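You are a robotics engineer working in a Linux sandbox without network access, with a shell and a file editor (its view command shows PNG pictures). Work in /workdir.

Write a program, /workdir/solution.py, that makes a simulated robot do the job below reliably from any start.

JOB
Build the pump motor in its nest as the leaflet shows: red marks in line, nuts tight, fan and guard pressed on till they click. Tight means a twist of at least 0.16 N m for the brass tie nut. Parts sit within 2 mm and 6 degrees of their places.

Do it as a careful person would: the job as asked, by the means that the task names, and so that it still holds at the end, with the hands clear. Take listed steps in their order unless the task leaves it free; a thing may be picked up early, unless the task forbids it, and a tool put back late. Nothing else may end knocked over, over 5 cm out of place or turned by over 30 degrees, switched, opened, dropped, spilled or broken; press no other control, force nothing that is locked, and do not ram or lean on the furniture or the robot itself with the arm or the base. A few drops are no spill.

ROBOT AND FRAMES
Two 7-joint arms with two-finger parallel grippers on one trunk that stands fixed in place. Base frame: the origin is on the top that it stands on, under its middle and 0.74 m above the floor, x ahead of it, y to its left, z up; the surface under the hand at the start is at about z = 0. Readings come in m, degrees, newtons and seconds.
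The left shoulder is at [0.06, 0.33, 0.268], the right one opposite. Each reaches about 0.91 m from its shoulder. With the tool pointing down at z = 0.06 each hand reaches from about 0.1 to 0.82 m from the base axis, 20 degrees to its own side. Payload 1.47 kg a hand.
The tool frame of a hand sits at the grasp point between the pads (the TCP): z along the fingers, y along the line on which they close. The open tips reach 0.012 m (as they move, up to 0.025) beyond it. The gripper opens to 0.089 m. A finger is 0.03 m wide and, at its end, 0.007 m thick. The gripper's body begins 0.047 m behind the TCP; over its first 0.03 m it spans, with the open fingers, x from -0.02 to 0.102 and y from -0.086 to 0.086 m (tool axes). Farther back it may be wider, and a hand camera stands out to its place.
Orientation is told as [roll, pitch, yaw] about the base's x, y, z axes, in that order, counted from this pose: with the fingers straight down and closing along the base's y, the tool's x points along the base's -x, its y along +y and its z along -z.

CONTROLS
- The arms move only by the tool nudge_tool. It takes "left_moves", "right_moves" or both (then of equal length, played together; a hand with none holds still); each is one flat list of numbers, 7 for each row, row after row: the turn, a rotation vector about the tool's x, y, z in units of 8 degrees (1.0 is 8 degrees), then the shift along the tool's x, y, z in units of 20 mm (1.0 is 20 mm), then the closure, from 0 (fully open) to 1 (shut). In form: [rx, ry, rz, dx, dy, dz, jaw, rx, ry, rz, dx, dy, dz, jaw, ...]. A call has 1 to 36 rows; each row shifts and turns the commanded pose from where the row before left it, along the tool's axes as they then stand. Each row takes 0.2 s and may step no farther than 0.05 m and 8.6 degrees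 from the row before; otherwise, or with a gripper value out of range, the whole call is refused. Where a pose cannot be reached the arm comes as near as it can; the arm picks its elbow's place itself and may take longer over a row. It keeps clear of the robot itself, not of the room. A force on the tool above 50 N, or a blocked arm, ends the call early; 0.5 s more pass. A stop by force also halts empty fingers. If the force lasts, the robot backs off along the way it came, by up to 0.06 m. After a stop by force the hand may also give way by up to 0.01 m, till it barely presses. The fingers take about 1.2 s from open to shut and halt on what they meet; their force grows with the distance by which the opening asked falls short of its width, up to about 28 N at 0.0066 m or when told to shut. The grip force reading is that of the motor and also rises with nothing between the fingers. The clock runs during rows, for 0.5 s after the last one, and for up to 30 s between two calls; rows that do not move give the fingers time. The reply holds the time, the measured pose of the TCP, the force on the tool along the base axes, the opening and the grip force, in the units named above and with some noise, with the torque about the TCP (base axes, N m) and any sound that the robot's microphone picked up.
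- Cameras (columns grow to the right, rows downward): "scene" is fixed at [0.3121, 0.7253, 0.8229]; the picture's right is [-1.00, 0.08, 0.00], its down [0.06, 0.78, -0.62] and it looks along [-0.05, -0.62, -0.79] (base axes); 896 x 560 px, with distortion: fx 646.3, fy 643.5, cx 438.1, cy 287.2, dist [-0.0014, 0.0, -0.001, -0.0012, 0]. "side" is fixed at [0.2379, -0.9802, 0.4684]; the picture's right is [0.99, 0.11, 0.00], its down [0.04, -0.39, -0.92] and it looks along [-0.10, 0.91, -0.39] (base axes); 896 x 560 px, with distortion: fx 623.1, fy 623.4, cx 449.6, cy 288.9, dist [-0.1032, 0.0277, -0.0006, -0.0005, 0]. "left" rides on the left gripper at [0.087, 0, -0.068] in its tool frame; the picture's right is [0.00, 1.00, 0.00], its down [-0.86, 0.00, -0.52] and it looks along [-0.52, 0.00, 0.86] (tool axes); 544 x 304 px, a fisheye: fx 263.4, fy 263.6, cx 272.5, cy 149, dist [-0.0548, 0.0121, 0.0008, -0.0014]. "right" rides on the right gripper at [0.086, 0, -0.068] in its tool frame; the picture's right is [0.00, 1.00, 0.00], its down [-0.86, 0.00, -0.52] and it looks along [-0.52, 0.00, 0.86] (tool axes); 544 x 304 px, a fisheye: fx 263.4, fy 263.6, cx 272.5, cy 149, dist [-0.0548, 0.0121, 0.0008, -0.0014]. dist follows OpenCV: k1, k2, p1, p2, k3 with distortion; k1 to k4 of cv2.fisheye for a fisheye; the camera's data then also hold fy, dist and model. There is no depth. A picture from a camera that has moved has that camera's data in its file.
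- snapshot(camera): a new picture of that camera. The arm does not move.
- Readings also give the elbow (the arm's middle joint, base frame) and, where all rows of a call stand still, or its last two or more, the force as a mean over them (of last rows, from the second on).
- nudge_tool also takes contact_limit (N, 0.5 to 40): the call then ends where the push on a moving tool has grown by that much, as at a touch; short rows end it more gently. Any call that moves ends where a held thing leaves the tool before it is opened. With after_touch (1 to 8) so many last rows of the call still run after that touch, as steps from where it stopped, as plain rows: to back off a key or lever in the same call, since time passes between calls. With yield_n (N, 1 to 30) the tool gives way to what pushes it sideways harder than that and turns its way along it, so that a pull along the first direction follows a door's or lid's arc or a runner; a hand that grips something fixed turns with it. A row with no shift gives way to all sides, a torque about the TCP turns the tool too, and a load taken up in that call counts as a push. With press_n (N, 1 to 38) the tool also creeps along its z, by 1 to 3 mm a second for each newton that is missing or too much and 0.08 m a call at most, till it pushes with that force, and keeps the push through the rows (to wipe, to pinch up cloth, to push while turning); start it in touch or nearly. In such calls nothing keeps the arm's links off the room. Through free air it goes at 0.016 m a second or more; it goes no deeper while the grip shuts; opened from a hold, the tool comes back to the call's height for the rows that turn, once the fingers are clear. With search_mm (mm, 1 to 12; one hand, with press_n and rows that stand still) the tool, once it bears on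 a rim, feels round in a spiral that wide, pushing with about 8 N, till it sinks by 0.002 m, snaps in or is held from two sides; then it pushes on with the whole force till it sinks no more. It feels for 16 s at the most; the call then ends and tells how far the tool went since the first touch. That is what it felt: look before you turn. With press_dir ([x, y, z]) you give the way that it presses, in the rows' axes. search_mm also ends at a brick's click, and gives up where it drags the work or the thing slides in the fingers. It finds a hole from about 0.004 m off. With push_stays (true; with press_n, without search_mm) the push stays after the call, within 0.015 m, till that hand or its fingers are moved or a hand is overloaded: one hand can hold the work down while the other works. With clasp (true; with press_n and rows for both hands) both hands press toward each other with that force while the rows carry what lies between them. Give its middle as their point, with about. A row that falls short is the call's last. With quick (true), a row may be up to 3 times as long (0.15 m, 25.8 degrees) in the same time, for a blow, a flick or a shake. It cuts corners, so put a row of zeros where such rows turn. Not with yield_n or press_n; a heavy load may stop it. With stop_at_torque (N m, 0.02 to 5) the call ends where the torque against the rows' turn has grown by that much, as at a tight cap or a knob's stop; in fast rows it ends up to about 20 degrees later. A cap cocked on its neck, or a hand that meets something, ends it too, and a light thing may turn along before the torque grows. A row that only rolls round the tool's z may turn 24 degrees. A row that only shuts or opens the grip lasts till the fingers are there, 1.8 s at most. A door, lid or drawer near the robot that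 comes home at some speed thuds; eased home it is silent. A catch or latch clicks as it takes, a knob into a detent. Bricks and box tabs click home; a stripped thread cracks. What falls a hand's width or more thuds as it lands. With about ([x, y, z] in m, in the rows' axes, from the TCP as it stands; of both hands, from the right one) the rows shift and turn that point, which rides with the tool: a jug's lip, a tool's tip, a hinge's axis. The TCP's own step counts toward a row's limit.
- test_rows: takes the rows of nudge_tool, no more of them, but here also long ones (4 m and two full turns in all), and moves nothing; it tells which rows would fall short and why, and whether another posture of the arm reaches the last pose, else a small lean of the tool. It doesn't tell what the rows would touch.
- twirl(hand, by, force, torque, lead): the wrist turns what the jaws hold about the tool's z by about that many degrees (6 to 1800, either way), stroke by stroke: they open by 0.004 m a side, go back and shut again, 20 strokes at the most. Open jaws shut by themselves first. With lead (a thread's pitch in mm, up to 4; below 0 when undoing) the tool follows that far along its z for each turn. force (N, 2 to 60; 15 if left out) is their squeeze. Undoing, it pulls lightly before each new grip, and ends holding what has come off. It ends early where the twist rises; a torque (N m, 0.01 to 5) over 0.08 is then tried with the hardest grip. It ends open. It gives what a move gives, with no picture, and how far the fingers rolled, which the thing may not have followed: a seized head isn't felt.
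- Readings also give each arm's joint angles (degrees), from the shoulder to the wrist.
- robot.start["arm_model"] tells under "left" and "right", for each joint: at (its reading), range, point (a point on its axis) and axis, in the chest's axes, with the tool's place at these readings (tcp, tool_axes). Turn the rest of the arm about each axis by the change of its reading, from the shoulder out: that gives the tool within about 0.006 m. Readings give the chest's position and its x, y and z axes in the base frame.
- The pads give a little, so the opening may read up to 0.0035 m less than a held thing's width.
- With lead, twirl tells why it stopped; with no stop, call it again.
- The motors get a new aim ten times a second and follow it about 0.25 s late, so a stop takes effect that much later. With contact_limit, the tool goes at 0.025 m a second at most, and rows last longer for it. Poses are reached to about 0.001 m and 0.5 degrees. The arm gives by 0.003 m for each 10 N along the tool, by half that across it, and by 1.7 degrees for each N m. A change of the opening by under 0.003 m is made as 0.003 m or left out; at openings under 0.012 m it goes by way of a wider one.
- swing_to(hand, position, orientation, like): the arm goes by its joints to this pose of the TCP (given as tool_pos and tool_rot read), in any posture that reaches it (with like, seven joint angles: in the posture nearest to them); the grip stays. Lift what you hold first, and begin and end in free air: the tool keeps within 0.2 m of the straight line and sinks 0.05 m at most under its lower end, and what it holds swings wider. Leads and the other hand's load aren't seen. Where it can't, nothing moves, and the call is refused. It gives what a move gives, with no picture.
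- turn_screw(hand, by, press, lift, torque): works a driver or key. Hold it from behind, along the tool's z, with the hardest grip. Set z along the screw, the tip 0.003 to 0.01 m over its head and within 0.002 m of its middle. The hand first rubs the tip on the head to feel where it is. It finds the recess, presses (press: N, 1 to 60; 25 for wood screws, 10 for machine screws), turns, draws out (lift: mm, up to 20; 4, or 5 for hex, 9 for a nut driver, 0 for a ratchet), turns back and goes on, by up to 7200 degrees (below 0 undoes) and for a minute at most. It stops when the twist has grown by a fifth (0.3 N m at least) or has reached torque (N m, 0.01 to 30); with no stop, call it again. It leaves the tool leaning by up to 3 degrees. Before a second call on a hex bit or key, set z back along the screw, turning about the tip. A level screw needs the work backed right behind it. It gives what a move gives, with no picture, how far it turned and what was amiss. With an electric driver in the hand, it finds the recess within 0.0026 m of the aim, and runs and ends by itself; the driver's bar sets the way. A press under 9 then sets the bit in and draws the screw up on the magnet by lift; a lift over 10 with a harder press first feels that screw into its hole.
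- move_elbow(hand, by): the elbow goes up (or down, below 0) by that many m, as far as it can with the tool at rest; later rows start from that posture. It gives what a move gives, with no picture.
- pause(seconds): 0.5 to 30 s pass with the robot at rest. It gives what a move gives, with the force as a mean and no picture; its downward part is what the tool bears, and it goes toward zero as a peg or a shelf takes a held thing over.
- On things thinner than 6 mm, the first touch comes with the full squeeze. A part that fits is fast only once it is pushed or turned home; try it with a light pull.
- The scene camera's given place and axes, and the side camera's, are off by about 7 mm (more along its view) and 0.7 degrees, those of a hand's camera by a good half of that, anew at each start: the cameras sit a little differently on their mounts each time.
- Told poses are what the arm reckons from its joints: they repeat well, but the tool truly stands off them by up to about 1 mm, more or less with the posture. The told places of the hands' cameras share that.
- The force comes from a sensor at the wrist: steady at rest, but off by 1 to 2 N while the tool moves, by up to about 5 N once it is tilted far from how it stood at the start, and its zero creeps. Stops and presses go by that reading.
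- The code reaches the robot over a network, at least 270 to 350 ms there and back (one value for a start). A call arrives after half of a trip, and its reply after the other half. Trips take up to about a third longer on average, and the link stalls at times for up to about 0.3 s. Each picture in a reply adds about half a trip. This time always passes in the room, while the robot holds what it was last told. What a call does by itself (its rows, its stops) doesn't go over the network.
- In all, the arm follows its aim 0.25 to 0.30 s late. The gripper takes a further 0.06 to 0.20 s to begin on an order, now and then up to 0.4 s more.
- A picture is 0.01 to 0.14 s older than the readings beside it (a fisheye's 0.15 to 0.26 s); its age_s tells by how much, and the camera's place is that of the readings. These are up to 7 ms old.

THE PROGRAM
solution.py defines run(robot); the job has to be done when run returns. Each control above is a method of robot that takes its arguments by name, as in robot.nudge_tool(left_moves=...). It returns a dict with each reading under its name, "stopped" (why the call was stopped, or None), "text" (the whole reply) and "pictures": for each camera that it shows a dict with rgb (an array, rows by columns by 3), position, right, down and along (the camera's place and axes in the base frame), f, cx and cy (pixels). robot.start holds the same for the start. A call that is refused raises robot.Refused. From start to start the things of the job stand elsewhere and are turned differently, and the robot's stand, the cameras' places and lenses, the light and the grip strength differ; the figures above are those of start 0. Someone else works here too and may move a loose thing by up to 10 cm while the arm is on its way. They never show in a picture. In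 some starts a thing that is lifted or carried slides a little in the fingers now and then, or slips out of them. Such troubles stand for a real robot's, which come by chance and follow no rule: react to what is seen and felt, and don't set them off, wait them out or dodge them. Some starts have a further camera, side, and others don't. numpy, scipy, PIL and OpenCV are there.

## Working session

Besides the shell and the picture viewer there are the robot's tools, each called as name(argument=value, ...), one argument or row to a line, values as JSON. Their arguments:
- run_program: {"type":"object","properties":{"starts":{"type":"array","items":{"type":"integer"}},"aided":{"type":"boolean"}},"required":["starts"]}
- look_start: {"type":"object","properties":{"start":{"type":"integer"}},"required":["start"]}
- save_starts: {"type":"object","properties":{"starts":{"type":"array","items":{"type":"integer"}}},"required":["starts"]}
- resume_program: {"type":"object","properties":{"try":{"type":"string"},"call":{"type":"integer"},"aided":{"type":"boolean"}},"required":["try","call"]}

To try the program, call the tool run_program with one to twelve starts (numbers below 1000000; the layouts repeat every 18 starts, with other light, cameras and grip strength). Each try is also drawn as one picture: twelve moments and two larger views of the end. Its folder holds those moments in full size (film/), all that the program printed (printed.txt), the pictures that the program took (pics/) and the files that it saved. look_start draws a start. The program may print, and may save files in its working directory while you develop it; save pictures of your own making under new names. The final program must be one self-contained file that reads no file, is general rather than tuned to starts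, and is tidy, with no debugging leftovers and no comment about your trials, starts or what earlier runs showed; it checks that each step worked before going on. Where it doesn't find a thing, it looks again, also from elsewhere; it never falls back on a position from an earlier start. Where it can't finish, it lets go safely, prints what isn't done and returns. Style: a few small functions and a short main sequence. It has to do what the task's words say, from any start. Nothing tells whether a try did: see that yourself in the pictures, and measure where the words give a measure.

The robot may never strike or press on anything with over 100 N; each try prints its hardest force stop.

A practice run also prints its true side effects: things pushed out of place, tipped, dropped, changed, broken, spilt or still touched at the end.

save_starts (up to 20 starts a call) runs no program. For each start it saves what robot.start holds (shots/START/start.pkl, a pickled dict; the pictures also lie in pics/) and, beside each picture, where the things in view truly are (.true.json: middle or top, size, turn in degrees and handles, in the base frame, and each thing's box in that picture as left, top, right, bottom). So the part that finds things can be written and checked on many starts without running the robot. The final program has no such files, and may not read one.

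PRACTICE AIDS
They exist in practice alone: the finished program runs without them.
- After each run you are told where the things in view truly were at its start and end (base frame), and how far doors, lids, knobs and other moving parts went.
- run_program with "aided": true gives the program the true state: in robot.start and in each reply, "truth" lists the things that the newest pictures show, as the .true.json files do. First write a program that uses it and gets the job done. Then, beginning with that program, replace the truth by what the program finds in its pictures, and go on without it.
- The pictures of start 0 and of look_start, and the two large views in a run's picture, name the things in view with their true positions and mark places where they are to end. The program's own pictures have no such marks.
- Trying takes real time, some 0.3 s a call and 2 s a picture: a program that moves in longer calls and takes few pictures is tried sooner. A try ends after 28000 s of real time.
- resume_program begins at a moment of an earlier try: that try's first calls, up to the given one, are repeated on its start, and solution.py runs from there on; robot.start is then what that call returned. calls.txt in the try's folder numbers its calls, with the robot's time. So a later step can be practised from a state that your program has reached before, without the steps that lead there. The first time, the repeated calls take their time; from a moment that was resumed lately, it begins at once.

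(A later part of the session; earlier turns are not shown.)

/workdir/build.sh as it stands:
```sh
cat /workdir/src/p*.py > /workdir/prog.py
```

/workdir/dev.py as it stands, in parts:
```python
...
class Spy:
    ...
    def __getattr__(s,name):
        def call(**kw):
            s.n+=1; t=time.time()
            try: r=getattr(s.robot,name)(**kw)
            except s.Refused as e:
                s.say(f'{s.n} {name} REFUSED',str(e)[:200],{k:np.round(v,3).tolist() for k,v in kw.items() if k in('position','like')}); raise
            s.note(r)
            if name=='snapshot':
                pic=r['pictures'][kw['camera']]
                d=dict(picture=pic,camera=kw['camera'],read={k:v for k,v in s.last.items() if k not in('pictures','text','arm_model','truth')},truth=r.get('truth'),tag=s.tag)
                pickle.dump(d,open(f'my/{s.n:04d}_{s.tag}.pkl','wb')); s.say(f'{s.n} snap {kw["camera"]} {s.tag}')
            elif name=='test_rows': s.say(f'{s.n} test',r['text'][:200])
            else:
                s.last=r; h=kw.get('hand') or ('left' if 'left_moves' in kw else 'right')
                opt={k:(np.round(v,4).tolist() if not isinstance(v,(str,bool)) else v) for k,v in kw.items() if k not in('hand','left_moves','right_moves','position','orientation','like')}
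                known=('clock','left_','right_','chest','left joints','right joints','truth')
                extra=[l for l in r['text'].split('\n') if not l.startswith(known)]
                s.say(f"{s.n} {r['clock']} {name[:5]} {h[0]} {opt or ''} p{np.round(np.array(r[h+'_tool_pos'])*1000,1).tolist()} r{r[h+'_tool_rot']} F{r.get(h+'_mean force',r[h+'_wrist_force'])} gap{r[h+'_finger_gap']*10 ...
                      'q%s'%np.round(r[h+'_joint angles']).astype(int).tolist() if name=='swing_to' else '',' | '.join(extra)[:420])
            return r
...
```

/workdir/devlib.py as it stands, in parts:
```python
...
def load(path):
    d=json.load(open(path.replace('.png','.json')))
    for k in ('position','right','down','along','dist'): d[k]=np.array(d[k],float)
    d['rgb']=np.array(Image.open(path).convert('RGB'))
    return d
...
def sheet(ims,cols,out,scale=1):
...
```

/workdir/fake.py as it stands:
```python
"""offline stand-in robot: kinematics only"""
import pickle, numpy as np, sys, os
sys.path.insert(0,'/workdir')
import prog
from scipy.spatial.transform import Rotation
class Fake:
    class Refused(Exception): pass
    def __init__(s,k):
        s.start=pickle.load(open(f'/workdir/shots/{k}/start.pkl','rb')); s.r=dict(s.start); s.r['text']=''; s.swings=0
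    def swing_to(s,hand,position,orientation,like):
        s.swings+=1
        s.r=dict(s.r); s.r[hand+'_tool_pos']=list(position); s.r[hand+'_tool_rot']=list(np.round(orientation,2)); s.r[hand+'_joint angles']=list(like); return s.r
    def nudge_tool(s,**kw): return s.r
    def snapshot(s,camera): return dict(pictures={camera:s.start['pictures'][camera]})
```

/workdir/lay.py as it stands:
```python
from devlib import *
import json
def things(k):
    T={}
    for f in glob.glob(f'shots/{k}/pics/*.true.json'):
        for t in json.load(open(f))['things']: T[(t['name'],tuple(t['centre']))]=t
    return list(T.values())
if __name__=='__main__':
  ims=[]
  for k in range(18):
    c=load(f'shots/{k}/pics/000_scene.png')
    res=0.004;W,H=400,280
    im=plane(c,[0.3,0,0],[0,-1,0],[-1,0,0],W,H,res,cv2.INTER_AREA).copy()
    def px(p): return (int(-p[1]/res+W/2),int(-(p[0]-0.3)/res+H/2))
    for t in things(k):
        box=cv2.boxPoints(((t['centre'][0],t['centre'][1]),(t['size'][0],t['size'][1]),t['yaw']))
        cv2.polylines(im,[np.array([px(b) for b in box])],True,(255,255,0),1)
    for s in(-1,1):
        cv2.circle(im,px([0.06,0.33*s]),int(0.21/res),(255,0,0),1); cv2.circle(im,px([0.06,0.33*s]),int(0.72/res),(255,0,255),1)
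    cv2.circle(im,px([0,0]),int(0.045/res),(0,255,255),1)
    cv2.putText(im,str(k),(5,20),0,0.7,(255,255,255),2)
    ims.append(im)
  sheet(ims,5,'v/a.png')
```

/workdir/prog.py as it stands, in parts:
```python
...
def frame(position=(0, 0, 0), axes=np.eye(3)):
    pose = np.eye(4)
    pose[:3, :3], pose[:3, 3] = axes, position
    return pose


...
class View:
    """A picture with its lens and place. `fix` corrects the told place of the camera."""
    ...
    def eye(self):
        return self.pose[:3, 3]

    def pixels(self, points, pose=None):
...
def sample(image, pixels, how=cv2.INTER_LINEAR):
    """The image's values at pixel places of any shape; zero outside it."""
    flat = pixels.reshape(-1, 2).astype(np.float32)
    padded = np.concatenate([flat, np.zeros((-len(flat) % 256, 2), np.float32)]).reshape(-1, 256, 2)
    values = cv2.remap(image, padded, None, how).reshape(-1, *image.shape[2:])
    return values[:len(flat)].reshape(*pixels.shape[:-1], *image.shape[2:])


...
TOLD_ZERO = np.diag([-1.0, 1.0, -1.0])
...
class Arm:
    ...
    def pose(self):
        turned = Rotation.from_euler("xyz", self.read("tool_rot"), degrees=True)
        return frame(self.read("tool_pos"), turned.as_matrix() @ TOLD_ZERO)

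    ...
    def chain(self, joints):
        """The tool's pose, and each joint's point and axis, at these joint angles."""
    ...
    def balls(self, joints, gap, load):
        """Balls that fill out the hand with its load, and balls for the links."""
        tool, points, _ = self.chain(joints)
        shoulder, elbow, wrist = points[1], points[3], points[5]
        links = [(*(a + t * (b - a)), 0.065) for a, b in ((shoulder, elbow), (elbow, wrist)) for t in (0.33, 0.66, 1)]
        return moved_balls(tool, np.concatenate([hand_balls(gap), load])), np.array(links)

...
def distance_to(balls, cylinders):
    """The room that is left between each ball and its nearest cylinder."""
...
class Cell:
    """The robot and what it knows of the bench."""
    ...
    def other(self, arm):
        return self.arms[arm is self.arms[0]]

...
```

run_program(
  starts=[18,20,22,25,29,31,32,33,34],
  aided=true,
)

```text
start 18: the program ran to its end; ended at 202 s after 115 calls; force stops 0; side effects: none; picture: runs/010_start18/film.png
truly, at the start (base frame, m): end shield middle [0.269, 0.192, 0.039], turned -180.0 degrees; black-sealed bearing middle [0.226, 0.32, 0.004], turned -42.0 degrees; black-sealed bearing middle [0.314, 0.334, 0.004], turned 141.0 degrees; small stator middle [0.408, 0.412, 0.023], turned -8.0 degrees; small rotor middle [0.349, 0.119, 0.053], turned 116.0 degrees; brass spacer middle [0.168, 0.384, 0.008], turned -127.0 degrees; flanged crankcase middle [0.106, 0.085, 0.023], turned -82.0 degrees; weighted eccentric middle [0.264, -0.411, 0.008], turned 167.0 degrees; red-sealed bearing middle [0.235, -0.261, 0.004], turned 129.0 degrees; piston rod middle [0.178, -0.459, 0.01], turned -143.0 degrees; blue collar middle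 [0.327, -0.168, 0.005], turned -54.0 degrees; brass tie nut middle [0.031, -0.24, 0.007], turned -6.0 degrees; brass tie nut middle [0.134, -0.105, 0.007], turned -85.0 degrees; white fan middle [0.38, -0.003, 0.007], turned -35.0 degrees; four-legged guard middle [0.116, 0.196, 0.033], turned 159.0 degrees; pump motor leaflet middle [0.595, 0.134, 0.133], turned -77.0 degrees
truly, at the end (base frame, m): end shield middle [0.269, 0.192, 0.039], turned -180.0 degrees; black-sealed bearing middle [0.226, 0.32, 0.004], turned -42.0 degrees; black-sealed bearing middle [0.314, 0.334, 0.004], turned 141.0 degrees; small stator middle [0.408, 0.412, 0.023], turned -8.0 degrees; small rotor middle [0.349, 0.119, 0.053], turned 116.0 degrees; brass spacer middle [0.168, 0.384, 0.008], turned -127.0 degrees; flanged crankcase middle [0.061, 0.118, 0.023], turned -75.0 degrees; weighted eccentric middle [0.264, -0.411, 0.008], turned 167.0 degrees; red-sealed bearing middle [0.235, -0.261, 0.004], turned 129.0 degrees; piston rod middle [0.178, -0.459, 0.01], turned -143.0 degrees; blue collar middle [0.327, -0.168, 0.005], turned -54.0 degrees; brass tie nut middle [0.031, -0.24, 0.007], turned -6.0 degrees; brass tie nut middle [0.134, -0.105, 0.007], turned -85.0 degrees; white fan middle [0.38, -0.003, 0.007], turned -35.0 degrees; four-legged guard middle [0.116, 0.196, 0.033], turned 159.0 degrees; scrap tray middle [0.3, -0.85, 0.015], turned -90.0 degrees
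done 201.1

start 20: the program ran to its end; ended at 261 s after 134 calls; force stops 0; side effects: none; picture: runs/010_start20/film.png
truly, at the start (base frame, m): end shield middle [0.219, 0.424, 0.039], turned -44.0 degrees; black-sealed bearing middle [0.156, 0.274, 0.004], turned -114.0 degrees; black-sealed bearing middle [0.493, 0.315, 0.004], turned 54.0 degrees; small stator middle [0.366, 0.289, 0.023], turned -164.0 degrees; small rotor middle [0.448, 0.21, 0.057], turned -178.0 degrees; brass spacer middle [0.505, 0.516, 0.008], turned -146.0 degrees; flanged crankcase middle [0.199, 0.172, 0.023], turned -132.0 degrees; weighted eccentric middle [0.358, 0.056, 0.008], turned 92.0 degrees; red-sealed bearing middle [0.258, 0.074, 0.004], turned -129.0 degrees; piston rod middle [0.17, -0.053, 0.01], turned -81.0 degrees; blue collar middle [0.062, 0.086, 0.005], turned -173.0 degrees; brass tie nut middle [0.413, 0.116, 0.007], turned -59.0 degrees; brass tie nut middle [0.208, 0.009, 0.007], turned -165.0 degrees; white fan middle [0.712, 0.522, 0.007], turned -96.0 degrees; four-legged guard middle [0.382, 0.452, 0.033], turned 28.0 degrees; pump motor leaflet middle [0.543, 0.011, 0.133], turned -131.0 degrees
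truly, at the end (base frame, m): end shield middle [0.219, 0.424, 0.039], turned -44.0 degrees; black-sealed bearing middle [0.156, 0.274, 0.004], turned -114.0 degrees; black-sealed bearing middle [0.493, 0.315, 0.004], turned 54.0 degrees; small stator middle [0.366, 0.289, 0.023], turned -164.0 degrees; small rotor middle [0.448, 0.21, 0.057], turned -178.0 degrees; brass spacer middle [0.505, 0.516, 0.008], turned -146.0 degrees; flanged crankcase middle [0.199, 0.172, 0.023], turned -132.0 degrees; weighted eccentric middle [0.358, 0.056, 0.008], turned 92.0 degrees; red-sealed bearing middle [0.258, 0.074, 0.004], turned -129.0 degrees; piston rod middle [0.17, -0.053, 0.01], turned -81.0 degrees; blue collar middle [0.062, 0.086, 0.005], turned -173.0 degrees; brass tie nut middle [0.413, 0.116, 0.007], turned -59.0 degrees; brass tie nut middle [0.208, 0.009, 0.007], turned -165.0 degrees; white fan middle [0.712, 0.522, 0.007], turned -96.0 degrees; four-legged guard middle [0.382, 0.452, 0.033], turned 28.0 degrees; pump motor leaflet middle [0.543, 0.011, 0.133], turned -131.0 degrees
done 260.5

start 22: the program ran to its end; ended at 184 s after 108 calls; force stops 0; side effects: none; picture: runs/010_start22/film.png
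truly, at the start (base frame, m): end shield middle [0.341, 0.565, 0.039], turned -8.0 degrees; black-sealed bearing middle [0.24, 0.511, 0.004], turned 180.0 degrees; black-sealed bearing middle [0.293, 0.157, 0.004], turned -78.0 degrees; small stator middle [0.235, 0.314, 0.023], turned -102.0 degrees; small rotor middle [0.308, 0.34, 0.053], turned -55.0 degrees; brass spacer middle [0.033, 0.429, 0.008], turned -3.0 degrees; flanged crankcase middle [0.051, -0.126, 0.023], turned 153.0 degrees; weighted eccentric middle [0.189, 0.026, 0.015], turned -120.0 degrees; red-sealed bearing middle [0.317, -0.029, 0.004], turned -120.0 degrees; piston rod middle [0.265, -0.302, 0.011], turned 10.0 degrees; blue collar middle [0.182, -0.329, 0.005], turned 11.0 degrees; brass tie nut middle [0.203, 0.218, 0.007], turned -10.0 degrees; brass tie nut middle [0.092, 0.077, 0.007], turned -152.0 degrees; white fan middle [0.325, 0.452, 0.007], turned 69.0 degrees; four-legged guard middle [0.012, 0.179, 0.033], turned -53.0 degrees; pump motor leaflet middle [0.539, 0.096, 0.133], turned -74.0 degrees
truly, at the end (base frame, m): end shield middle [0.341, 0.565, 0.039], turned -8.0 degrees; black-sealed bearing middle [0.24, 0.511, 0.004], turned 180.0 degrees; black-sealed bearing middle [0.293, 0.157, 0.004], turned -78.0 degrees; small stator middle [0.235, 0.314, 0.023], turned -102.0 degrees; small rotor middle [0.308, 0.34, 0.053], turned -55.0 degrees; brass spacer middle [0.033, 0.429, 0.008], turned -3.0 degrees; flanged crankcase middle [0.051, -0.126, 0.023], turned 153.0 degrees; weighted eccentric middle [0.189, 0.026, 0.015], turned -120.0 degrees; red-sealed bearing middle [0.317, -0.029, 0.004], turned -120.0 degrees; piston rod middle [0.265, -0.302, 0.011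], turned 10.0 degrees; blue collar middle [0.182, -0.329, 0.005], turned 11.0 degrees; brass tie nut middle [0.092, 0.077, 0.007], turned -152.0 degrees; white fan middle [0.325, 0.452, 0.007], turned 69.0 degrees; four-legged guard middle [0.012, 0.179, 0.033], turned -53.0 degrees; scrap tray middle [0.25, -0.8, 0.015], turned -90.0 degrees; electric cross screwdriver middle [0.211, -1.01, 0.159], turned -90.0 degrees
done 183.5

start 25: the program ran to its end; ended at 213 s after 116 calls; force stops 0; side effects: none; picture: runs/010_start25/film.png
truly, at the start (base frame, m): end shield middle [0.478, 0.267, 0.039], turned 118.0 degrees; black-sealed bearing middle [0.207, -0.053, 0.004], turned -168.0 degrees; black-sealed bearing middle [0.254, 0.346, 0.004], turned 140.0 degrees; small stator middle [0.246, 0.166, 0.023], turned -140.0 degrees; small rotor middle [0.079, 0.039, 0.053], turned 126.0 degrees; brass spacer middle [0.032, 0.123, 0.008], turned 42.0 degrees; flanged crankcase middle [0.414, -0.294, 0.023], turned 34.0 degrees; weighted eccentric middle [0.289, -0.222, 0.015], turned 155.0 degrees; red-sealed bearing middle [0.394, -0.091, 0.004], turned -44.0 degrees; piston rod middle [0.277, -0.415, 0.01], turned -90.0 degrees; blue collar middle [0.152, -0.297, 0.005], turned 119.0 degrees; brass tie nut middle [0.485, -0.411, 0.007], turned -156.0 degrees; brass tie nut middle [0.157, -0.212, 0.007], turned 17.0 degrees; white fan middle [0.134, -0.089, 0.007], turned 27.0 degrees; four-legged guard middle [0.427, 0.043, 0.033], turned -37.0 degrees; pump motor leaflet middle [0.605, -0.13, 0.133], turned -91.0 degrees
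truly, at the end (base frame, m): end shield middle [0.478, 0.267, 0.039], turned 118.0 degrees; black-sealed bearing middle [0.207, -0.053, 0.004], turned -168.0 degrees; black-sealed bearing middle [0.254, 0.346, 0.004], turned 140.0 degrees; small stator middle [0.246, 0.166, 0.023], turned -140.0 degrees; small rotor middle [0.079, 0.039, 0.053], turned 126.0 degrees; brass spacer middle [0.032, 0.123, 0.008], turned 42.0 degrees; flanged crankcase middle [0.414, -0.294, 0.023], turned 34.0 degrees; weighted eccentric middle [0.289, -0.222, 0.015], turned 155.0 degrees; red-sealed bearing middle [0.394, -0.091, 0.004], turned -44.0 degrees; piston rod middle [0.277, -0.415, 0.01], turned -90.0 degrees; blue collar middle [0.152, -0.297, 0.005], turned 119.0 degrees; brass tie nut middle [0.485, -0.411, 0.007], turned -156.0 degrees; brass tie nut middle [0.157, -0.212, 0.007], turned 17.0 degrees; white fan middle [0.134, -0.089, 0.007], turned 27.0 degrees; four-legged guard middle [0.427, 0.043, 0.033], turned -37.0 degrees; silver outlet head middle [0.255, 0.74, 0.011], turned -90.0 degrees
done 212.2

start 29: the program ran to its end; ended at 202 s after 100 calls; force stops 0; side effects: none; picture: runs/010_start29/film.png
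truly, at the start (base frame, m): end shield middle [0.0, 0.485, 0.039], turned -152.0 degrees; black-sealed bearing middle [0.306, 0.444, 0.004], turned 137.0 degrees; black-sealed bearing middle [0.043, 0.151, 0.004], turned -49.0 degrees; small stator middle [0.162, 0.511, 0.023], turned -160.0 degrees; small rotor middle [0.372, 0.386, 0.053], turned 160.0 degrees; brass spacer middle [-0.038, 0.241, 0.008], turned -90.0 degrees; flanged crankcase middle [0.347, 0.15, 0.023], turned 12.0 degrees; weighted eccentric middle [0.293, -0.215, 0.009], turned -123.0 degrees; red-sealed bearing middle [0.243, 0.067, 0.004], turned 160.0 degrees; piston rod middle [0.111, -0.095, 0.01], turned -132.0 degrees; blue collar middle [0.36, -0.083, 0.005], turned 159.0 degrees; brass tie nut middle [0.033, 0.243, 0.007], turned -141.0 degrees; brass tie nut middle [0.158, 0.037, 0.007], turned -139.0 degrees; white fan middle [0.292, 0.67, 0.007], turned -86.0 degrees; four-legged guard middle [0.214, 0.369, 0.033], turned 114.0 degrees; pump motor leaflet middle [0.542, 0.275, 0.133], turned -84.0 degrees
truly, at the end (base frame, m): end shield middle [0.0, 0.485, 0.039], turned -152.0 degrees; black-sealed bearing middle [0.306, 0.444, 0.004], turned 137.0 degrees; black-sealed bearing middle [0.043, 0.151, 0.004], turned -49.0 degrees; small stator middle [0.162, 0.511, 0.023], turned -160.0 degrees; small rotor middle [0.372, 0.386, 0.053], turned 160.0 degrees; brass spacer middle [-0.038, 0.241, 0.008], turned -90.0 degrees; flanged crankcase middle [0.347, 0.15, 0.023], turned 12.0 degrees; weighted eccentric middle [0.293, -0.215, 0.009], turned -123.0 degrees; red-sealed bearing middle [0.243, 0.067, 0.004], turned 160.0 degrees; piston rod middle [0.111, -0.095,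 0.01], turned -132.0 degrees; blue collar middle [0.36, -0.083, 0.005], turned 159.0 degrees; brass tie nut middle [0.033, 0.243, 0.007], turned -141.0 degrees; brass tie nut middle [0.158, 0.037, 0.007], turned -139.0 degrees; white fan middle [0.292, 0.67, 0.007], turned -86.0 degrees; four-legged guard middle [0.214, 0.369, 0.033], turned 114.0 degrees; electric cross screwdriver middle [0.211, -0.91, 0.159], turned -90.0 degrees
done 201.5

start 31: the program ran to its end; ended at 262 s after 129 calls; force stops 0; side effects: none; picture: runs/010_start31/film.png
truly, at the start (base frame, m): end shield middle [0.531, 0.361, 0.039], turned -73.0 degrees; black-sealed bearing middle [0.321, 0.292, 0.004], turned -145.0 degrees; black-sealed bearing middle [0.256, 0.333, 0.004], turned -3.0 degrees; small stator middle [0.701, 0.292, 0.023], turned 75.0 degrees; small rotor middle [0.191, 0.052, 0.053], turned -80.0 degrees; brass spacer middle [0.17, 0.379, 0.008], turned 46.0 degrees; flanged crankcase middle [0.328, 0.053, 0.023], turned 152.0 degrees; weighted eccentric middle [-0.009, 0.121, 0.008], turned 148.0 degrees; red-sealed bearing middle [-0.095, -0.022, 0.004], turned 25.0 degrees; piston rod middle [0.18, 0.151, 0.01], turned -104.0 degrees; blue collar middle [0.143, -0.112, 0.005], turned -91.0 degrees; brass tie nut middle [0.404, 0.153, 0.007], turned 25.0 degrees; brass tie nut middle [0.162, 0.262, 0.007], turned 99.0 degrees; white fan middle [0.418, 0.396, 0.007], turned 136.0 degrees; four-legged guard middle [0.369, 0.51, 0.033], turned -108.0 degrees; pump motor leaflet middle [0.483, -0.056, 0.133], turned -130.0 degrees
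truly, at the end (base frame, m): end shield middle [0.531, 0.361, 0.039], turned -73.0 degrees; black-sealed bearing middle [0.321, 0.292, 0.004], turned -145.0 degrees; black-sealed bearing middle [0.256, 0.333, 0.004], turned -3.0 degrees; small stator middle [0.701, 0.292, 0.023], turned 75.0 degrees; small rotor middle [0.191, 0.052, 0.053], turned -80.0 degrees; brass spacer middle [0.17, 0.379, 0.008], turned 46.0 degrees; flanged crankcase middle [0.328, 0.053, 0.023], turned 152.0 degrees; weighted eccentric middle [-0.009, 0.121, 0.008], turned 148.0 degrees; red-sealed bearing middle [-0.095, -0.022, 0.004], turned 25.0 degrees; piston rod middle [0.18, 0.151, 0.01], turned -104.0 degrees; blue collar middle [0.143, -0.112, 0.005], turned -91.0 degrees; brass tie nut middle [0.404, 0.153, 0.007], turned 25.0 degrees; brass tie nut middle [0.162, 0.262, 0.007], turned 99.0 degrees; white fan middle [0.418, 0.396, 0.007], turned 136.0 degrees; four-legged guard middle [0.369, 0.51, 0.033], turned -108.0 degrees; pump motor leaflet middle [0.483, -0.056, 0.133], turned -130.0 degrees
done 260.9

start 32: the program ran to its end; ended at 240 s after 122 calls; force stops 0; side effects: none; picture: runs/010_start32/film.png
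truly, at the start (base frame, m): end shield middle [0.001, 0.45, 0.039], turned -175.0 degrees; black-sealed bearing middle [0.351, 0.202, 0.004], turned -95.0 degrees; black-sealed bearing middle [0.054, 0.251, 0.004], turned 15.0 degrees; small stator middle [0.199, 0.384, 0.023], turned 96.0 degrees; small rotor middle [0.202, 0.051, 0.053], turned 65.0 degrees; brass spacer middle [0.332, 0.519, 0.008], turned -68.0 degrees; flanged crankcase middle [0.075, -0.124, 0.023], turned 82.0 degrees; weighted eccentric middle [0.212, -0.092, 0.008], turned -25.0 degrees; red-sealed bearing middle [0.282, -0.005, 0.004], turned 56.0 degrees; piston rod middle [0.337, -0.281, 0.01], turned -142.0 degrees; blue collar middle [0.159, -0.011, 0.005], turned 136.0 degrees; brass tie nut middle [0.126, 0.097, 0.007], turned -100.0 degrees; brass tie nut middle [0.046, 0.179, 0.007], turned -132.0 degrees; white fan middle [0.234, 0.289, 0.007], turned 86.0 degrees; four-legged guard middle [0.194, 0.555, 0.033], turned -120.0 degrees; pump motor leaflet middle [0.506, 0.171, 0.133], turned -87.0 degrees
truly, at the end (base frame, m): end shield middle [0.001, 0.45, 0.039], turned -175.0 degrees; black-sealed bearing middle [0.351, 0.202, 0.004], turned -95.0 degrees; black-sealed bearing middle [0.054, 0.251, 0.004], turned 15.0 degrees; small stator middle [0.199, 0.384, 0.023], turned 96.0 degrees; small rotor middle [0.202, 0.051, 0.053], turned 65.0 degrees; brass spacer middle [0.332, 0.519, 0.008], turned -68.0 degrees; flanged crankcase middle [0.075, -0.124, 0.023], turned 82.0 degrees; weighted eccentric middle [0.212, -0.092, 0.008], turned -25.0 degrees; red-sealed bearing middle [0.282, -0.005, 0.004], turned 56.0 degrees; piston rod middle [0.337, -0.281, 0.01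], turned -142.0 degrees; blue collar middle [0.159, -0.011, 0.005], turned 136.0 degrees; brass tie nut middle [0.126, 0.097, 0.007], turned -100.0 degrees; brass tie nut middle [0.046, 0.179, 0.007], turned -132.0 degrees; white fan middle [0.234, 0.289, 0.007], turned 86.0 degrees; four-legged guard middle [0.194, 0.555, 0.033], turned -120.0 degrees; electric cross screwdriver middle [0.211, -0.91, 0.159], turned -90.0 degrees
done 239.9

start 33: the program ran to its end; ended at 217 s after 106 calls; force stops 0; side effects: none; picture: runs/010_start33/film.png
truly, at the start (base frame, m): end shield middle [0.189, -0.115, 0.039], turned 104.0 degrees; black-sealed bearing middle [0.019, -0.168, 0.004], turned -76.0 degrees; black-sealed bearing middle [0.273, 0.27, 0.004], turned 175.0 degrees; small stator middle [0.108, 0.065, 0.023], turned -4.0 degrees; small rotor middle [0.268, 0.137, 0.053], turned 98.0 degrees; brass spacer middle [0.233, 0.18, 0.008], turned 175.0 degrees; flanged crankcase middle [0.204, -0.556, 0.023], turned -103.0 degrees; weighted eccentric middle [0.174, -0.287, 0.008], turned -111.0 degrees; red-sealed bearing middle [0.356, -0.299, 0.004], turned -53.0 degrees; piston rod middle [0.281, -0.445, 0.01], turned -170.0 degrees; blue collar middle [0.197, -0.381, 0.005], turned -126.0 degrees; brass tie nut middle [-0.001, -0.414, 0.007], turned 170.0 degrees; brass tie nut middle [0.348, -0.526, 0.007], turned 165.0 degrees; white fan middle [-0.058, -0.166, 0.007], turned 140.0 degrees; four-legged guard middle [0.084, 0.221, 0.033], turned -147.0 degrees; pump motor leaflet middle [0.533, -0.264, 0.133], turned -84.0 degrees
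truly, at the end (base frame, m): end shield middle [0.189, -0.115, 0.039], turned 104.0 degrees; black-sealed bearing middle [0.019, -0.168, 0.004], turned -76.0 degrees; black-sealed bearing middle [0.273, 0.27, 0.004], turned 175.0 degrees; small stator middle [0.108, 0.065, 0.023], turned -4.0 degrees; small rotor middle [0.268, 0.137, 0.053], turned 98.0 degrees; brass spacer middle [0.233, 0.18, 0.008], turned 175.0 degrees; flanged crankcase middle [0.204, -0.556, 0.023], turned -103.0 degrees; weighted eccentric middle [0.174, -0.287, 0.008], turned -111.0 degrees; red-sealed bearing middle [0.356, -0.299, 0.004], turned -53.0 degrees; piston rod middle [0.281, -0.445, 0.01], turned -170.0 degrees; blue collar middle [0.197, -0.381, 0.005], turned -126.0 degrees; brass tie nut middle [-0.001, -0.414, 0.007], turned 170.0 degrees; brass tie nut middle [0.348, -0.526, 0.007], turned 165.0 degrees; white fan middle [-0.058, -0.166, 0.007], turned 140.0 degrees; four-legged guard middle [0.084, 0.221, 0.033], turned -147.0 degrees
done 215.8

start 34: the program ran to its end; ended at 309 s after 151 calls; force stops 0; side effects: none; picture: runs/010_start34/film.png
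truly, at the start (base frame, m): end shield middle [0.17, 0.074, 0.039], turned 134.0 degrees; black-sealed bearing middle [0.382, -0.148, 0.004], turned -106.0 degrees; black-sealed bearing middle [0.028, -0.132, 0.004], turned -35.0 degrees; small stator middle [0.13, 0.193, 0.023], turned 79.0 degrees; small rotor middle [-0.089, -0.059, 0.053], turned 135.0 degrees; brass spacer middle [-0.085, 0.045, 0.008], turned 114.0 degrees; flanged crankcase middle [0.379, -0.426, 0.023], turned -56.0 degrees; weighted eccentric middle [0.44, -0.187, 0.018], turned -46.0 degrees; red-sealed bearing middle [0.312, -0.575, 0.004], turned 63.0 degrees; piston rod middle [0.587, -0.592, 0.01], turned 138.0 degrees; blue collar middle [0.333, -0.331, 0.005], turned 143.0 degrees; brass tie nut middle [0.425, -0.18, 0.007], turned 52.0 degrees; brass tie nut middle [0.503, -0.35, 0.007], turned -165.0 degrees; white fan middle [0.106, -0.214, 0.007], turned 172.0 degrees; four-legged guard middle [-0.023, 0.117, 0.033], turned 109.0 degrees; pump motor leaflet middle [0.508, -0.005, 0.133], turned -41.0 degrees
truly, at the end (base frame, m): end shield middle [0.17, 0.074, 0.039], turned 134.0 degrees; black-sealed bearing middle [0.382, -0.148, 0.004], turned -106.0 degrees; black-sealed bearing middle [0.028, -0.132, 0.004], turned -35.0 degrees; small stator middle [0.13, 0.193, 0.023], turned 79.0 degrees; small rotor middle [-0.089, -0.059, 0.053], turned 135.0 degrees; brass spacer middle [-0.085, 0.045, 0.008], turned 114.0 degrees; flanged crankcase middle [0.379, -0.426, 0.023], turned -56.0 degrees; weighted eccentric middle [0.44, -0.187, 0.018], turned -46.0 degrees; red-sealed bearing middle [0.312, -0.575, 0.004], turned 63.0 degrees; piston rod middle [0.587,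 -0.592, 0.01], turned 138.0 degrees; blue collar middle [0.333, -0.331, 0.005], turned 143.0 degrees; brass tie nut middle [0.425, -0.18, 0.007], turned 52.0 degrees; brass tie nut middle [0.503, -0.35, 0.007], turned -165.0 degrees; white fan middle [0.106, -0.214, 0.007], turned 172.0 degrees; four-legged guard middle [-0.023, 0.117, 0.033], turned 109.0 degrees; twin pump leaflet middle [-0.142, 0.72, 0.133], turned -45.0 degrees
done 308.5
```

```bash
cd /workdir
grep -h -E "REFUSED|NOLOOK|short|leant|stopp" runs/010_*/log.txt | cut -c1-260 | head -30; sed -n 2,6p runs/010_start18/log.txt
cat > ds.py <<'E'
from prog import *
import pickle,glob
from devlib import sheet
from lay import things
np.set_printoptions(precision=4,suppress=True,linewidth=200)
def lv(f,fix=None):
    d=pickle.load(open(f,'rb')); h=d['camera']; r=d['read']
    if h in('left','right'):
        tool=frame(r[h+'_tool_pos'],Rotation.from_euler('xyz',r[h+'_tool_rot'],degrees=True).as_matrix()@TOLD_ZERO)
        v=View(d['picture'],np.eye(4) if fix is None else fix[h],tool,r[h+'_finger_gap'])
    else: v=View(d['picture'])
    v.hand=h; v.tag=d['tag']; v.truth=d['truth']; v.file=f
    return v
def views(run,pat,fix=None): return [lv(f,fix) for f in sorted(glob.glob(f'/workdir/runs/{run}/my/*_{pat}.pkl'))]
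def gam(im,g=0.7): return (255*(np.clip(im,0,255)/255)**g).astype(np.uint8)
def patch(v,P,half,n=240):
    a=np.array(P)-v.eye; a/=np.linalg.norm(a); r=v.pose[:3,0]-a*(a@v.pose[:3,0]); r/=np.linalg.norm(r); d=np.cross(a,r)
    s=np.linspace(-half,half,n); pts=np.array(P)+s[None,:,None]*r+s[:,None,None]*d
    return gam(sample(v.rgb,v.pixels(pts),cv2.INTER_CUBIC))
E
python - <<'E'
from ds import *
V=views('010_start31','survey*')
sheet([gam(v.rgb*(0.6+0.4*v.usable[...,None])) for v in V],3,'v/a.png')
E
```

```text
39 swing_to REFUSED it found no way there; nothing moved {'position': [0.08, -0.215, 0.289], 'like': [46.796, -55.342, 25.0, 144.27, 6.075, 112.814, 148.347]}
40 swing_to REFUSED it found no way there; nothing moved {'position': [0.102, -0.221, 0.289], 'like': [25.45, -55.108, 25.0, 143.71, 10.007, 115.006, 157.715]}
56 swing_to REFUSED it found no way there; nothing moved {'position': [0.196, 0.313, 0.284], 'like': [71.262, 18.69, 0.0, 93.794, 35.531, 48.393, -68.33]}
57 swing_to REFUSED it found no way there; nothing moved {'position': [0.16, 0.253, 0.281], 'like': [72.676, 4.59, 0.0, 114.672, 48.922, 40.666, -79.974]}
60 swing_to REFUSED it found no way there; nothing moved {'position': [0.143, 0.289, 0.284], 'like': [-7.389, -53.183, 25.0, 145.571, 4.934, 117.156, 153.488]}
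63 swing_to REFUSED it found no way there; nothing moved {'position': [0.199, 0.329, 0.282], 'like': [65.391, 36.275, 0.0, 66.485, 41.619, 76.877, -94.367]}
64 swing_to REFUSED it found no way there; nothing moved {'position': [0.167, 0.26, 0.281], 'like': [65.559, 18.968, 0.0, 92.554, 44.83, 70.56, -100.897]}
66 swing_to REFUSED it found no way there; nothing moved {'position': [0.131, 0.403, 0.284], 'like': [-90.199, -51.102, 25.0, 144.313, 9.05, 118.018, 162.068]}
67 swing_to REFUSED it found no way there; nothing moved {'position': [0.097, 0.419, 0.285], 'like': [-99.21, -53.275, 25.0, 145.457, 4.294, 116.233, 151.681]}
68 swing_to REFUSED it found no way there; nothing moved {'position': [0.162, 0.34, 0.284], 'like': [-37.465, -50.548, 25.0, 144.576, 4.533, 115.889, 154.246]}
NOLOOK survey9 [0.08 0.34 0.  ]
106 swing_to REFUSED it found no way there; nothing moved {'position': [0.235, -0.36, 0.086], 'like': [76.839, 43.994, 0.0, 83.643, -10.331, 33.596, 24.537]}
109 swing_to REFUSED it found no way there; nothing moved {'position': [0.207, -0.408, 0.086], 'like': [75.297, 57.761, 0.0, 57.638, 17.899, 51.488, -54.268]}
110 swing_to REFUSED it found no way there; nothing moved {'position': [0.207, -0.408, 0.126], 'like': [75.123, 55.127, 0.0, 55.817, 16.949, 55.786, -52.791]}
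NOLOOK calleft2
28 swing_to REFUSED it found no way there; nothing moved {'position': [0.255, 0.247, 0.086], 'like': [76.894, 46.63, 0.0, 71.66, -15.62, 75.496, 136.112]}
29 swing_to REFUSED it found no way there; nothing moved {'position': [0.269, 0.254, 0.086], 'like': [74.875, 53.671, 0.0, 58.826, -11.853, 83.903, 146.292]}
62 swing_to REFUSED it found no way there; nothing moved {'position': [0.155, 0.194, 0.289], 'like': [78.277, -7.572, 0.0, 125.55, 9.597, 34.899, -18.277]}
63 swing_to REFUSED it found no way there; nothing moved {'position': [0.105, 0.158, 0.284], 'like': [84.257, -18.694, 0.0, 141.359, 8.695, 22.398, -12.735]}
19 swing_to REFUSED it found no way there; nothing moved {'position': [0.183, 0.131, 0.086], 'like': [81.283, 21.875, 0.0, 112.024, -16.813, 60.937, 142.464]}
20 swing_to REFUSED it found no way there; nothing moved {'position': [0.196, 0.138, 0.086], 'like': [78.742, 25.761, 0.0, 105.589, -12.493, 65.721, 151.661]}
21 swing_to REFUSED it found no way there; nothing moved {'position': [0.211, 0.143, 0.086], 'like': [75.728, 28.773, 0.0, 100.513, -8.284, 69.397, 160.978]}
22 swing_to REFUSED it found no way there; nothing moved {'position': [0.183, 0.131, 0.116], 'like': [81.469, 19.05, 0.0, 110.706, -16.157, 64.951, 141.293]}
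23 swing_to REFUSED it found no way there; nothing moved {'position': [0.196, 0.138, 0.116], 'like': [78.869, 23.141, 0.0, 104.177, -12.1, 69.681, 150.837]}
24 swing_to REFUSED it found no way there; nothing moved {'position': [0.211, 0.143, 0.116], 'like': [75.807, 26.304, 0.0, 99.02, -8.067, 73.327, 160.449]}
25 swing_to REFUSED it found no way there; nothing moved {'position': [0.196, 0.138, 0.146], 'like': [78.993, 20.892, 0.0, 102.259, -11.777, 73.779, 150.033]}
64 swing_to REFUSED it found no way there; nothing moved {'position': [0.05, 0.424, 0.289], 'like': [-133.788, -61.144, 25.0, 146.273, 6.497, 116.121, 145.972]}
12 swing_to REFUSED it found no way there; nothing moved {'position': [0.232, -0.209, 0.086], 'like': [76.899, 39.967, 0.0, 82.473, -12.112, 74.255, 148.813]}
13 swing_to REFUSED it found no way there; nothing moved {'position': [0.247, -0.213, 0.086], 'like': [74.221, 44.07, 0.0, 75.135, -8.103, 79.297, 158.932]}
14 swing_to REFUSED it found no way there; nothing moved {'position': [0.232, -0.209, 0.116], 'like': [76.994, 37.9, 0.0, 80.821, -11.895, 77.911, 148.104]}
1 3.6 swing r  p[395.5, -470.1, 335.3] r[-0.8, 4.0, -124.3] F[0.2, 0.2, -0.3] gap88.8 q[6, -25, -25, 121, -6, 81, -71] 
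2 6.1 swing r  p[162.6, -612.0, 360.1] r[0.1, 0.1, 109.9] F[0.3, 0.0, 0.2] gap88.8 q[-68, -34, -2, 126, -1, 88, 1] 
3 8.0 swing l  p[298.5, 41.4, 85.9] r[0.0, 19.9, 1.6] F[-0.2, 0.1, 0.1] gap88.8 q[49, 6, -6, 135, 18, 55, -147] 
4 snap left calleft0
5 10.7 swing l  p[253.7, 97.3, 86.4] r[-0.1, 20.0, 77.1] F[-0.2, 0.0, 0.0] gap88.8 q[45, -23, -1, 168, 37, 28, -91] 
```

View /workdir/v/a.png

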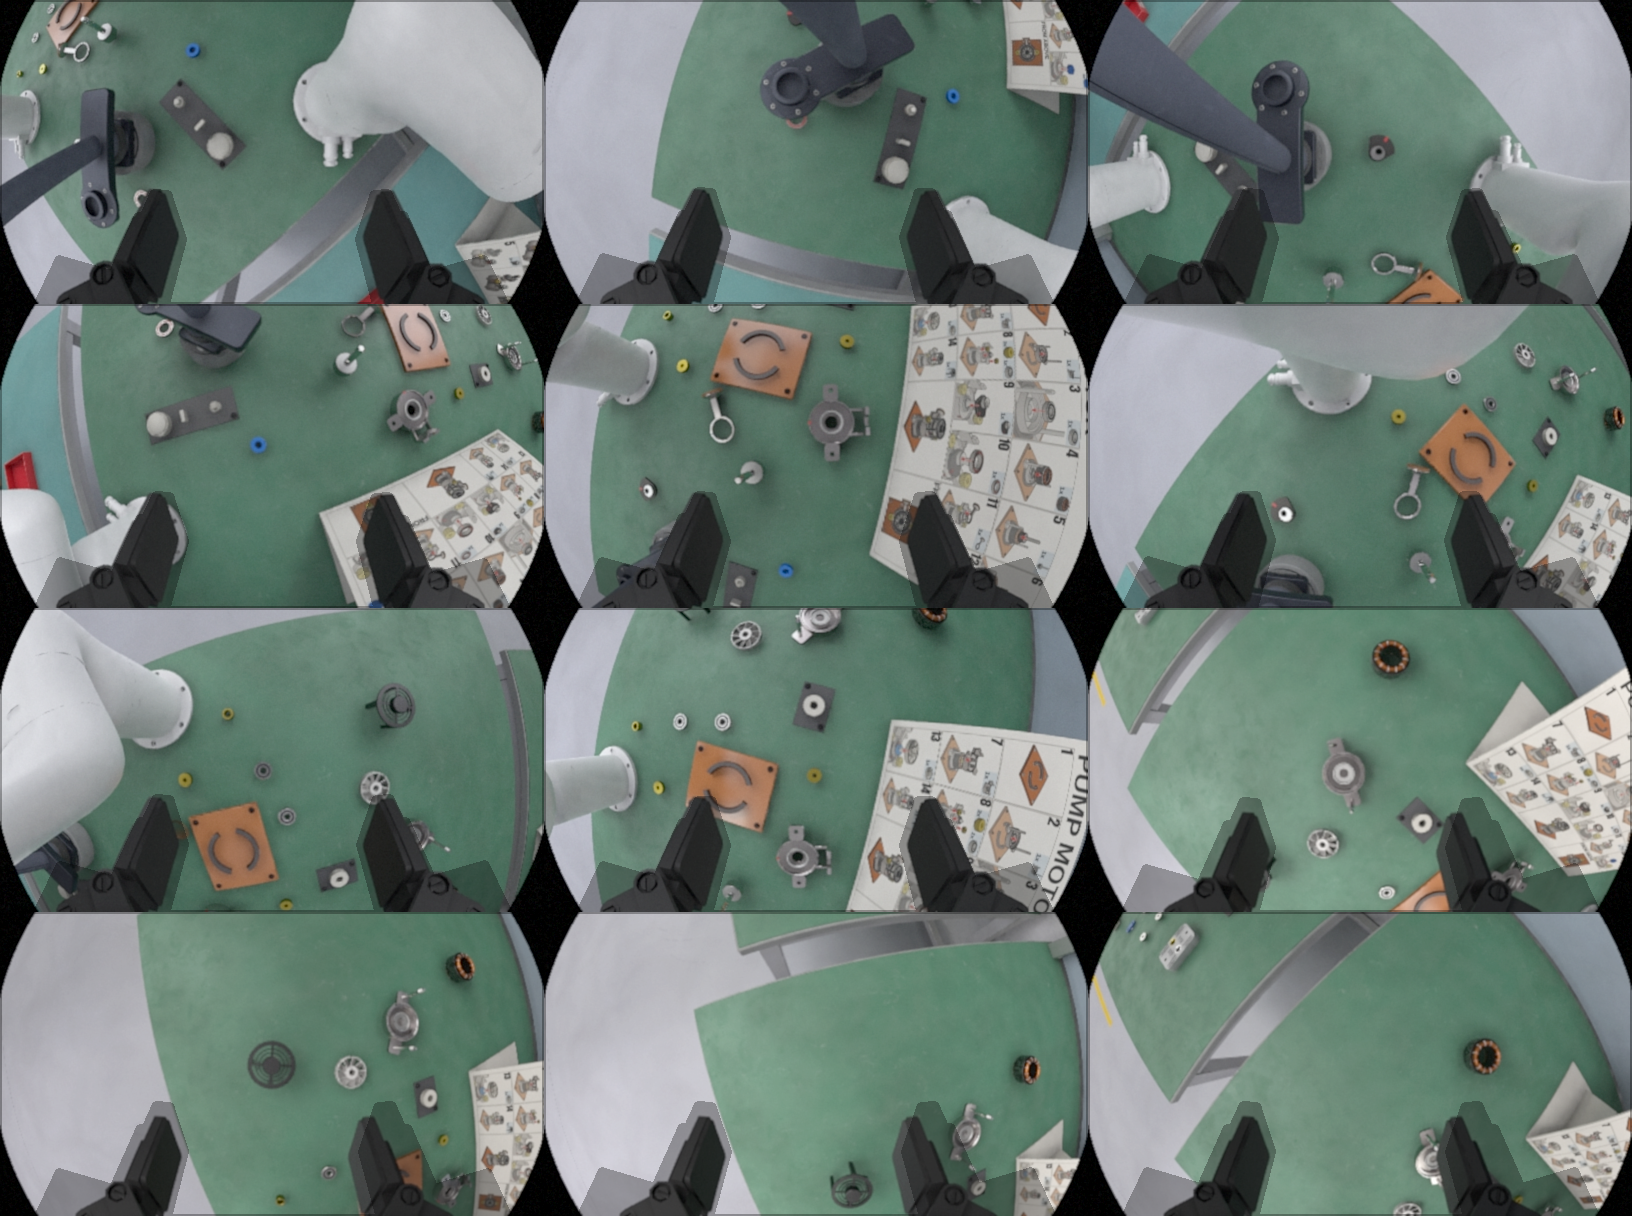

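```bash
cd /workdir; python - <<'E'
import re,glob,numpy as np
from ds import *
class C: pass
s=pickle.load(open(f'shots/0/start.pkl','rb'))
c=Cell(type('R',(),{'start':s}))
rows=[]
for f in sorted(glob.glob('runs/010_*/log.txt')):
    cur={'l':None,'r':None}
    for l in open(f):
        m=re.match(r'\d+ [\d.]+ swing (.)\s+p(\[.*?\]).*q(\[.*?\])',l)
        if m: h=m[1]; q=np.array(eval(m[3]),float); ok=1; cur[h]=q
        elif 'REFUSED' in l:
            d=eval(l[l.index('{'):]); q=np.array(d['like']); ok=0
            h=min('lr',key=lambda h:np.linalg.norm(c.arms[h=='r'].chain(q)[0][:3,3]-d['position']))
        else: continue
        a=c.arms[h=='r']; o=c.other(a); qo=cur['r' if h=='l' else 'l']
        if qo is None: continue
        hand,links=a.balls(q,0.089,np.zeros((0,4))); B=np.r_[hand,links]
        oh,ol=o.balls(qo,0.089,np.zeros((0,4))); O=np.r_[oh,ol,[[*o.shoulder,0.07]]]
        d_o=(np.linalg.norm(B[:,None,:3]-O[None,:,:3],axis=2)-B[:,None,3]-O[None,:,3]).min()
        d_m=distance_to(B,MAST).min(); d_own=distance_to(hand,ARM_FOOT+[*a.shoulder[:2],0,0,0]).min()
        rows.append((ok,d_m,d_o,d_own,q,f[13:16]))
for ok in (0,1):
    print('ok',ok)
    R=[r for r in rows if r[0]==ok]
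    if ok: R=sorted(R,key=lambda r:r[1])[:8]+sorted(R,key=lambda r:r[2])[:8]+sorted(R,key=lambda r:r[3])[:4]
    for r in R[::2 if not ok else 1]: print('  mast %.3f other %.3f own %.3f'%r[1:4],r[4].round().astype(int),r[5])
E
```

```text
ok 0
  mast 0.107 other 0.223 own 0.031 [ 47 -55  25 144   6 113 148] t18
  mast 0.142 other 0.019 own 0.467 [ 71  19   0  94  36  48 -68] t18
  mast 0.175 other 0.330 own 0.015 [ -7 -53  25 146   5 117 153] t18
  mast 0.168 other 0.039 own 0.428 [  66   19    0   93   45   71 -101] t18
  mast 0.136 other 0.240 own 0.014 [-99 -53  25 145   4 116 152] t18
  mast 0.102 other 0.027 own 0.519 [ 77  44   0  84 -10  34  25] t18
  mast 0.105 other 0.045 own 0.577 [ 75  55   0  56  17  56 -53] t18
  mast 0.108 other 0.049 own 0.489 [ 75  54   0  59 -12  84 146] t20
  mast 0.068 other 0.030 own 0.273 [ 84 -19   0 141   9  22 -13] t20
  mast 0.098 other 0.043 own 0.357 [ 79  26   0 106 -12  66 152] t22
  mast 0.082 other 0.024 own 0.346 [ 81  19   0 111 -16  65 141] t22
  mast 0.114 other 0.059 own 0.357 [ 76  26   0  99  -8  73 160] t22
  mast 0.232 other 0.334 own 0.014 [-134  -61   25  146    6  116  146] t22
  mast 0.121 other 0.057 own 0.435 [ 74  44   0  75  -8  79 159] t25
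  mast 0.123 other 0.056 own 0.435 [ 74  42   0  73  -8  83 158] t25
  mast 0.221 other 0.314 own 0.012 [-128  -57   25  146    6  118  152] t25
  mast 0.143 other 0.034 own 0.393 [ 71   6   0 112  49  42 -81] t25
  mast 0.154 other 0.026 own 0.502 [ 69  36   0  55  33  84 -83] t25
  mast 0.095 other 0.233 own 0.018 [ 53 -59  25 145  10 117 154] t29
  mast 0.109 other 0.031 own 0.474 [ 77  46   0  74 -16  75 136] t31
  mast 0.111 other 0.050 own 0.340 [ 78  -9   0 127  10  35 -18] t31
  mast 0.164 other 0.262 own 0.020 [ 24 -52  25 145   6 117 156] t32
  mast 0.084 other 0.212 own 0.023 [ 56 -51  25 144   6 117 158] t32
  mast 0.071 other 0.031 own 0.295 [ 83 -12   0 137  15  17 -20] t32
  mast 0.129 other 0.034 own 0.330 [ 74  -6   0 126  50  39 -80] t32
  mast 0.143 other 0.345 own 0.022 [113 -52  25 145   5 116 154] t32
  mast 0.166 other 0.040 own 0.449 [ 66  23   0  86  43  72 -98] t32
  mast 0.118 other 0.055 own 0.452 [ 75  25   0 101   0  54   0] t33
  mast 0.064 other 0.038 own 0.363 [ 84  13   0 124 -29  34  77] t33
  mast 0.081 other 0.260 own 0.015 [ 76 -61  25 146   6 116 146] t33
  mast 0.103 other 0.056 own 0.507 [ 74  60   0  47 -12  89 145] t34
  mast 0.177 other -0.072 own 0.178 [ 44  -7   0 149 -16  54 150] t34
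  mast 0.208 other -0.047 own 0.179 [ 10  -1  25 142  -8  58 165] t34
  mast 0.194 other -0.048 own 0.178 [ 40  -7   0 143 -11  62 156] t34
  mast 0.194 other -0.041 own 0.175 [ 44 -15   0 145 -14  65 147] t34
  mast 0.193 other 0.000 own 0.162 [ 57 -39   0 116   0 103 -56] t34
  mast 0.247 other -0.055 own 0.075 [  4 -61   0 158 -11  80  57] t34
  mast 0.256 other -0.045 own 0.160 [ 26 -41   0 156   0  64   0] t34
  mast 0.239 other -0.102 own 0.153 [ 21 -33   0 164   1  47 -20] t34
  mast 0.251 other -0.044 own 0.157 [ 31 -42   0 158  -2  60  21] t34
  mast 0.248 other -0.071 own 0.149 [ 26 -43   0 162   0  55   0] t34
  mast 0.236 other -0.076 own 0.083 [  -1  -40    0  172   26   50 -104] t34
  mast 0.230 other -0.064 own 0.072 [ -4 -61   0 159  20  78 -78] t34
  mast 0.259 other -0.066 own 0.178 [   8   -7    0  149   16   54 -150] t34
  mast 0.250 other -0.018 own 0.135 [ -2 -31 -13 144   4  76 -65] t34
  mast 0.258 other -0.046 own 0.178 [  11   -7    0  143   11   62 -156] t34
  mast 0.256 other -0.035 own 0.175 [   7  -15    0  145   14   65 -147] t34
  mast 0.281 other 0.003 own 0.454 [-15  15   0  99  11  40 -21] t34
  mast 0.037 other 0.200 own 0.283 [131   0   0 123 -27  64 115] t34
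ok 1
  mast 0.012 other 0.167 own 0.151 [ 83  -7   7 150 -11  56 157] t32
  mast 0.012 other 0.191 own 0.084 [115 -40  -2 142  -7  91 121] t31
  mast 0.012 other 0.236 own 0.122 [144 -44   1 148 -28  76  92] t31
  mast 0.013 other 0.050 own 0.289 [  80   10    6  131   28   44 -115] t34
  mast 0.013 other 0.231 own 0.289 [126  12   4 129 -34  49 125] t34
  mast 0.013 other 0.278 own 0.218 [127   0   8 142 -17  54 147] t34
  mast 0.013 other 0.336 own 0.127 [127 -19   6 161 -16  53 144] t31
  mast 0.014 other 0.318 own 0.101 [122 -26   5 167 -18  52 138] t25
  mast 0.279 other -0.006 own 0.460 [ -9  16   1  97 -15  42  31] t34
  mast 0.029 other 0.014 own 0.248 [ 92 -26   2 146  -3  27   6] t34
  mast 0.243 other 0.028 own 0.179 [-12 -20   0 138  -9  71  76] t34
  mast 0.069 other 0.032 own 0.269 [ 82 -20   2 142  10  22 -14] t31
  mast 0.259 other 0.037 own 0.326 [-12  -9  -2 116   0  73 -22] t34
  mast 0.079 other 0.038 own 0.284 [ 81 -21   2 138   6  36 -11] t22
  mast 0.234 other 0.039 own 0.187 [ -4 -33  -1 116   0  97 -57] t34
  mast 0.029 other 0.042 own 0.263 [  83   -8   -1  119   29   76 -106] t20
  mast 0.120 other 0.225 own 0.010 [-109  -57  -28  146   -7  119 -151] t33
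  mast 0.118 other 0.224 own 0.014 [-108  -56  -28  146   -6  118 -150] t29
  mast 0.114 other 0.350 own 0.014 [148 -50   5 146 -10 109 150] t31
  mast 0.260 other 0.304 own 0.015 [  16  -48   -1  138    8  117 -162] t34
```

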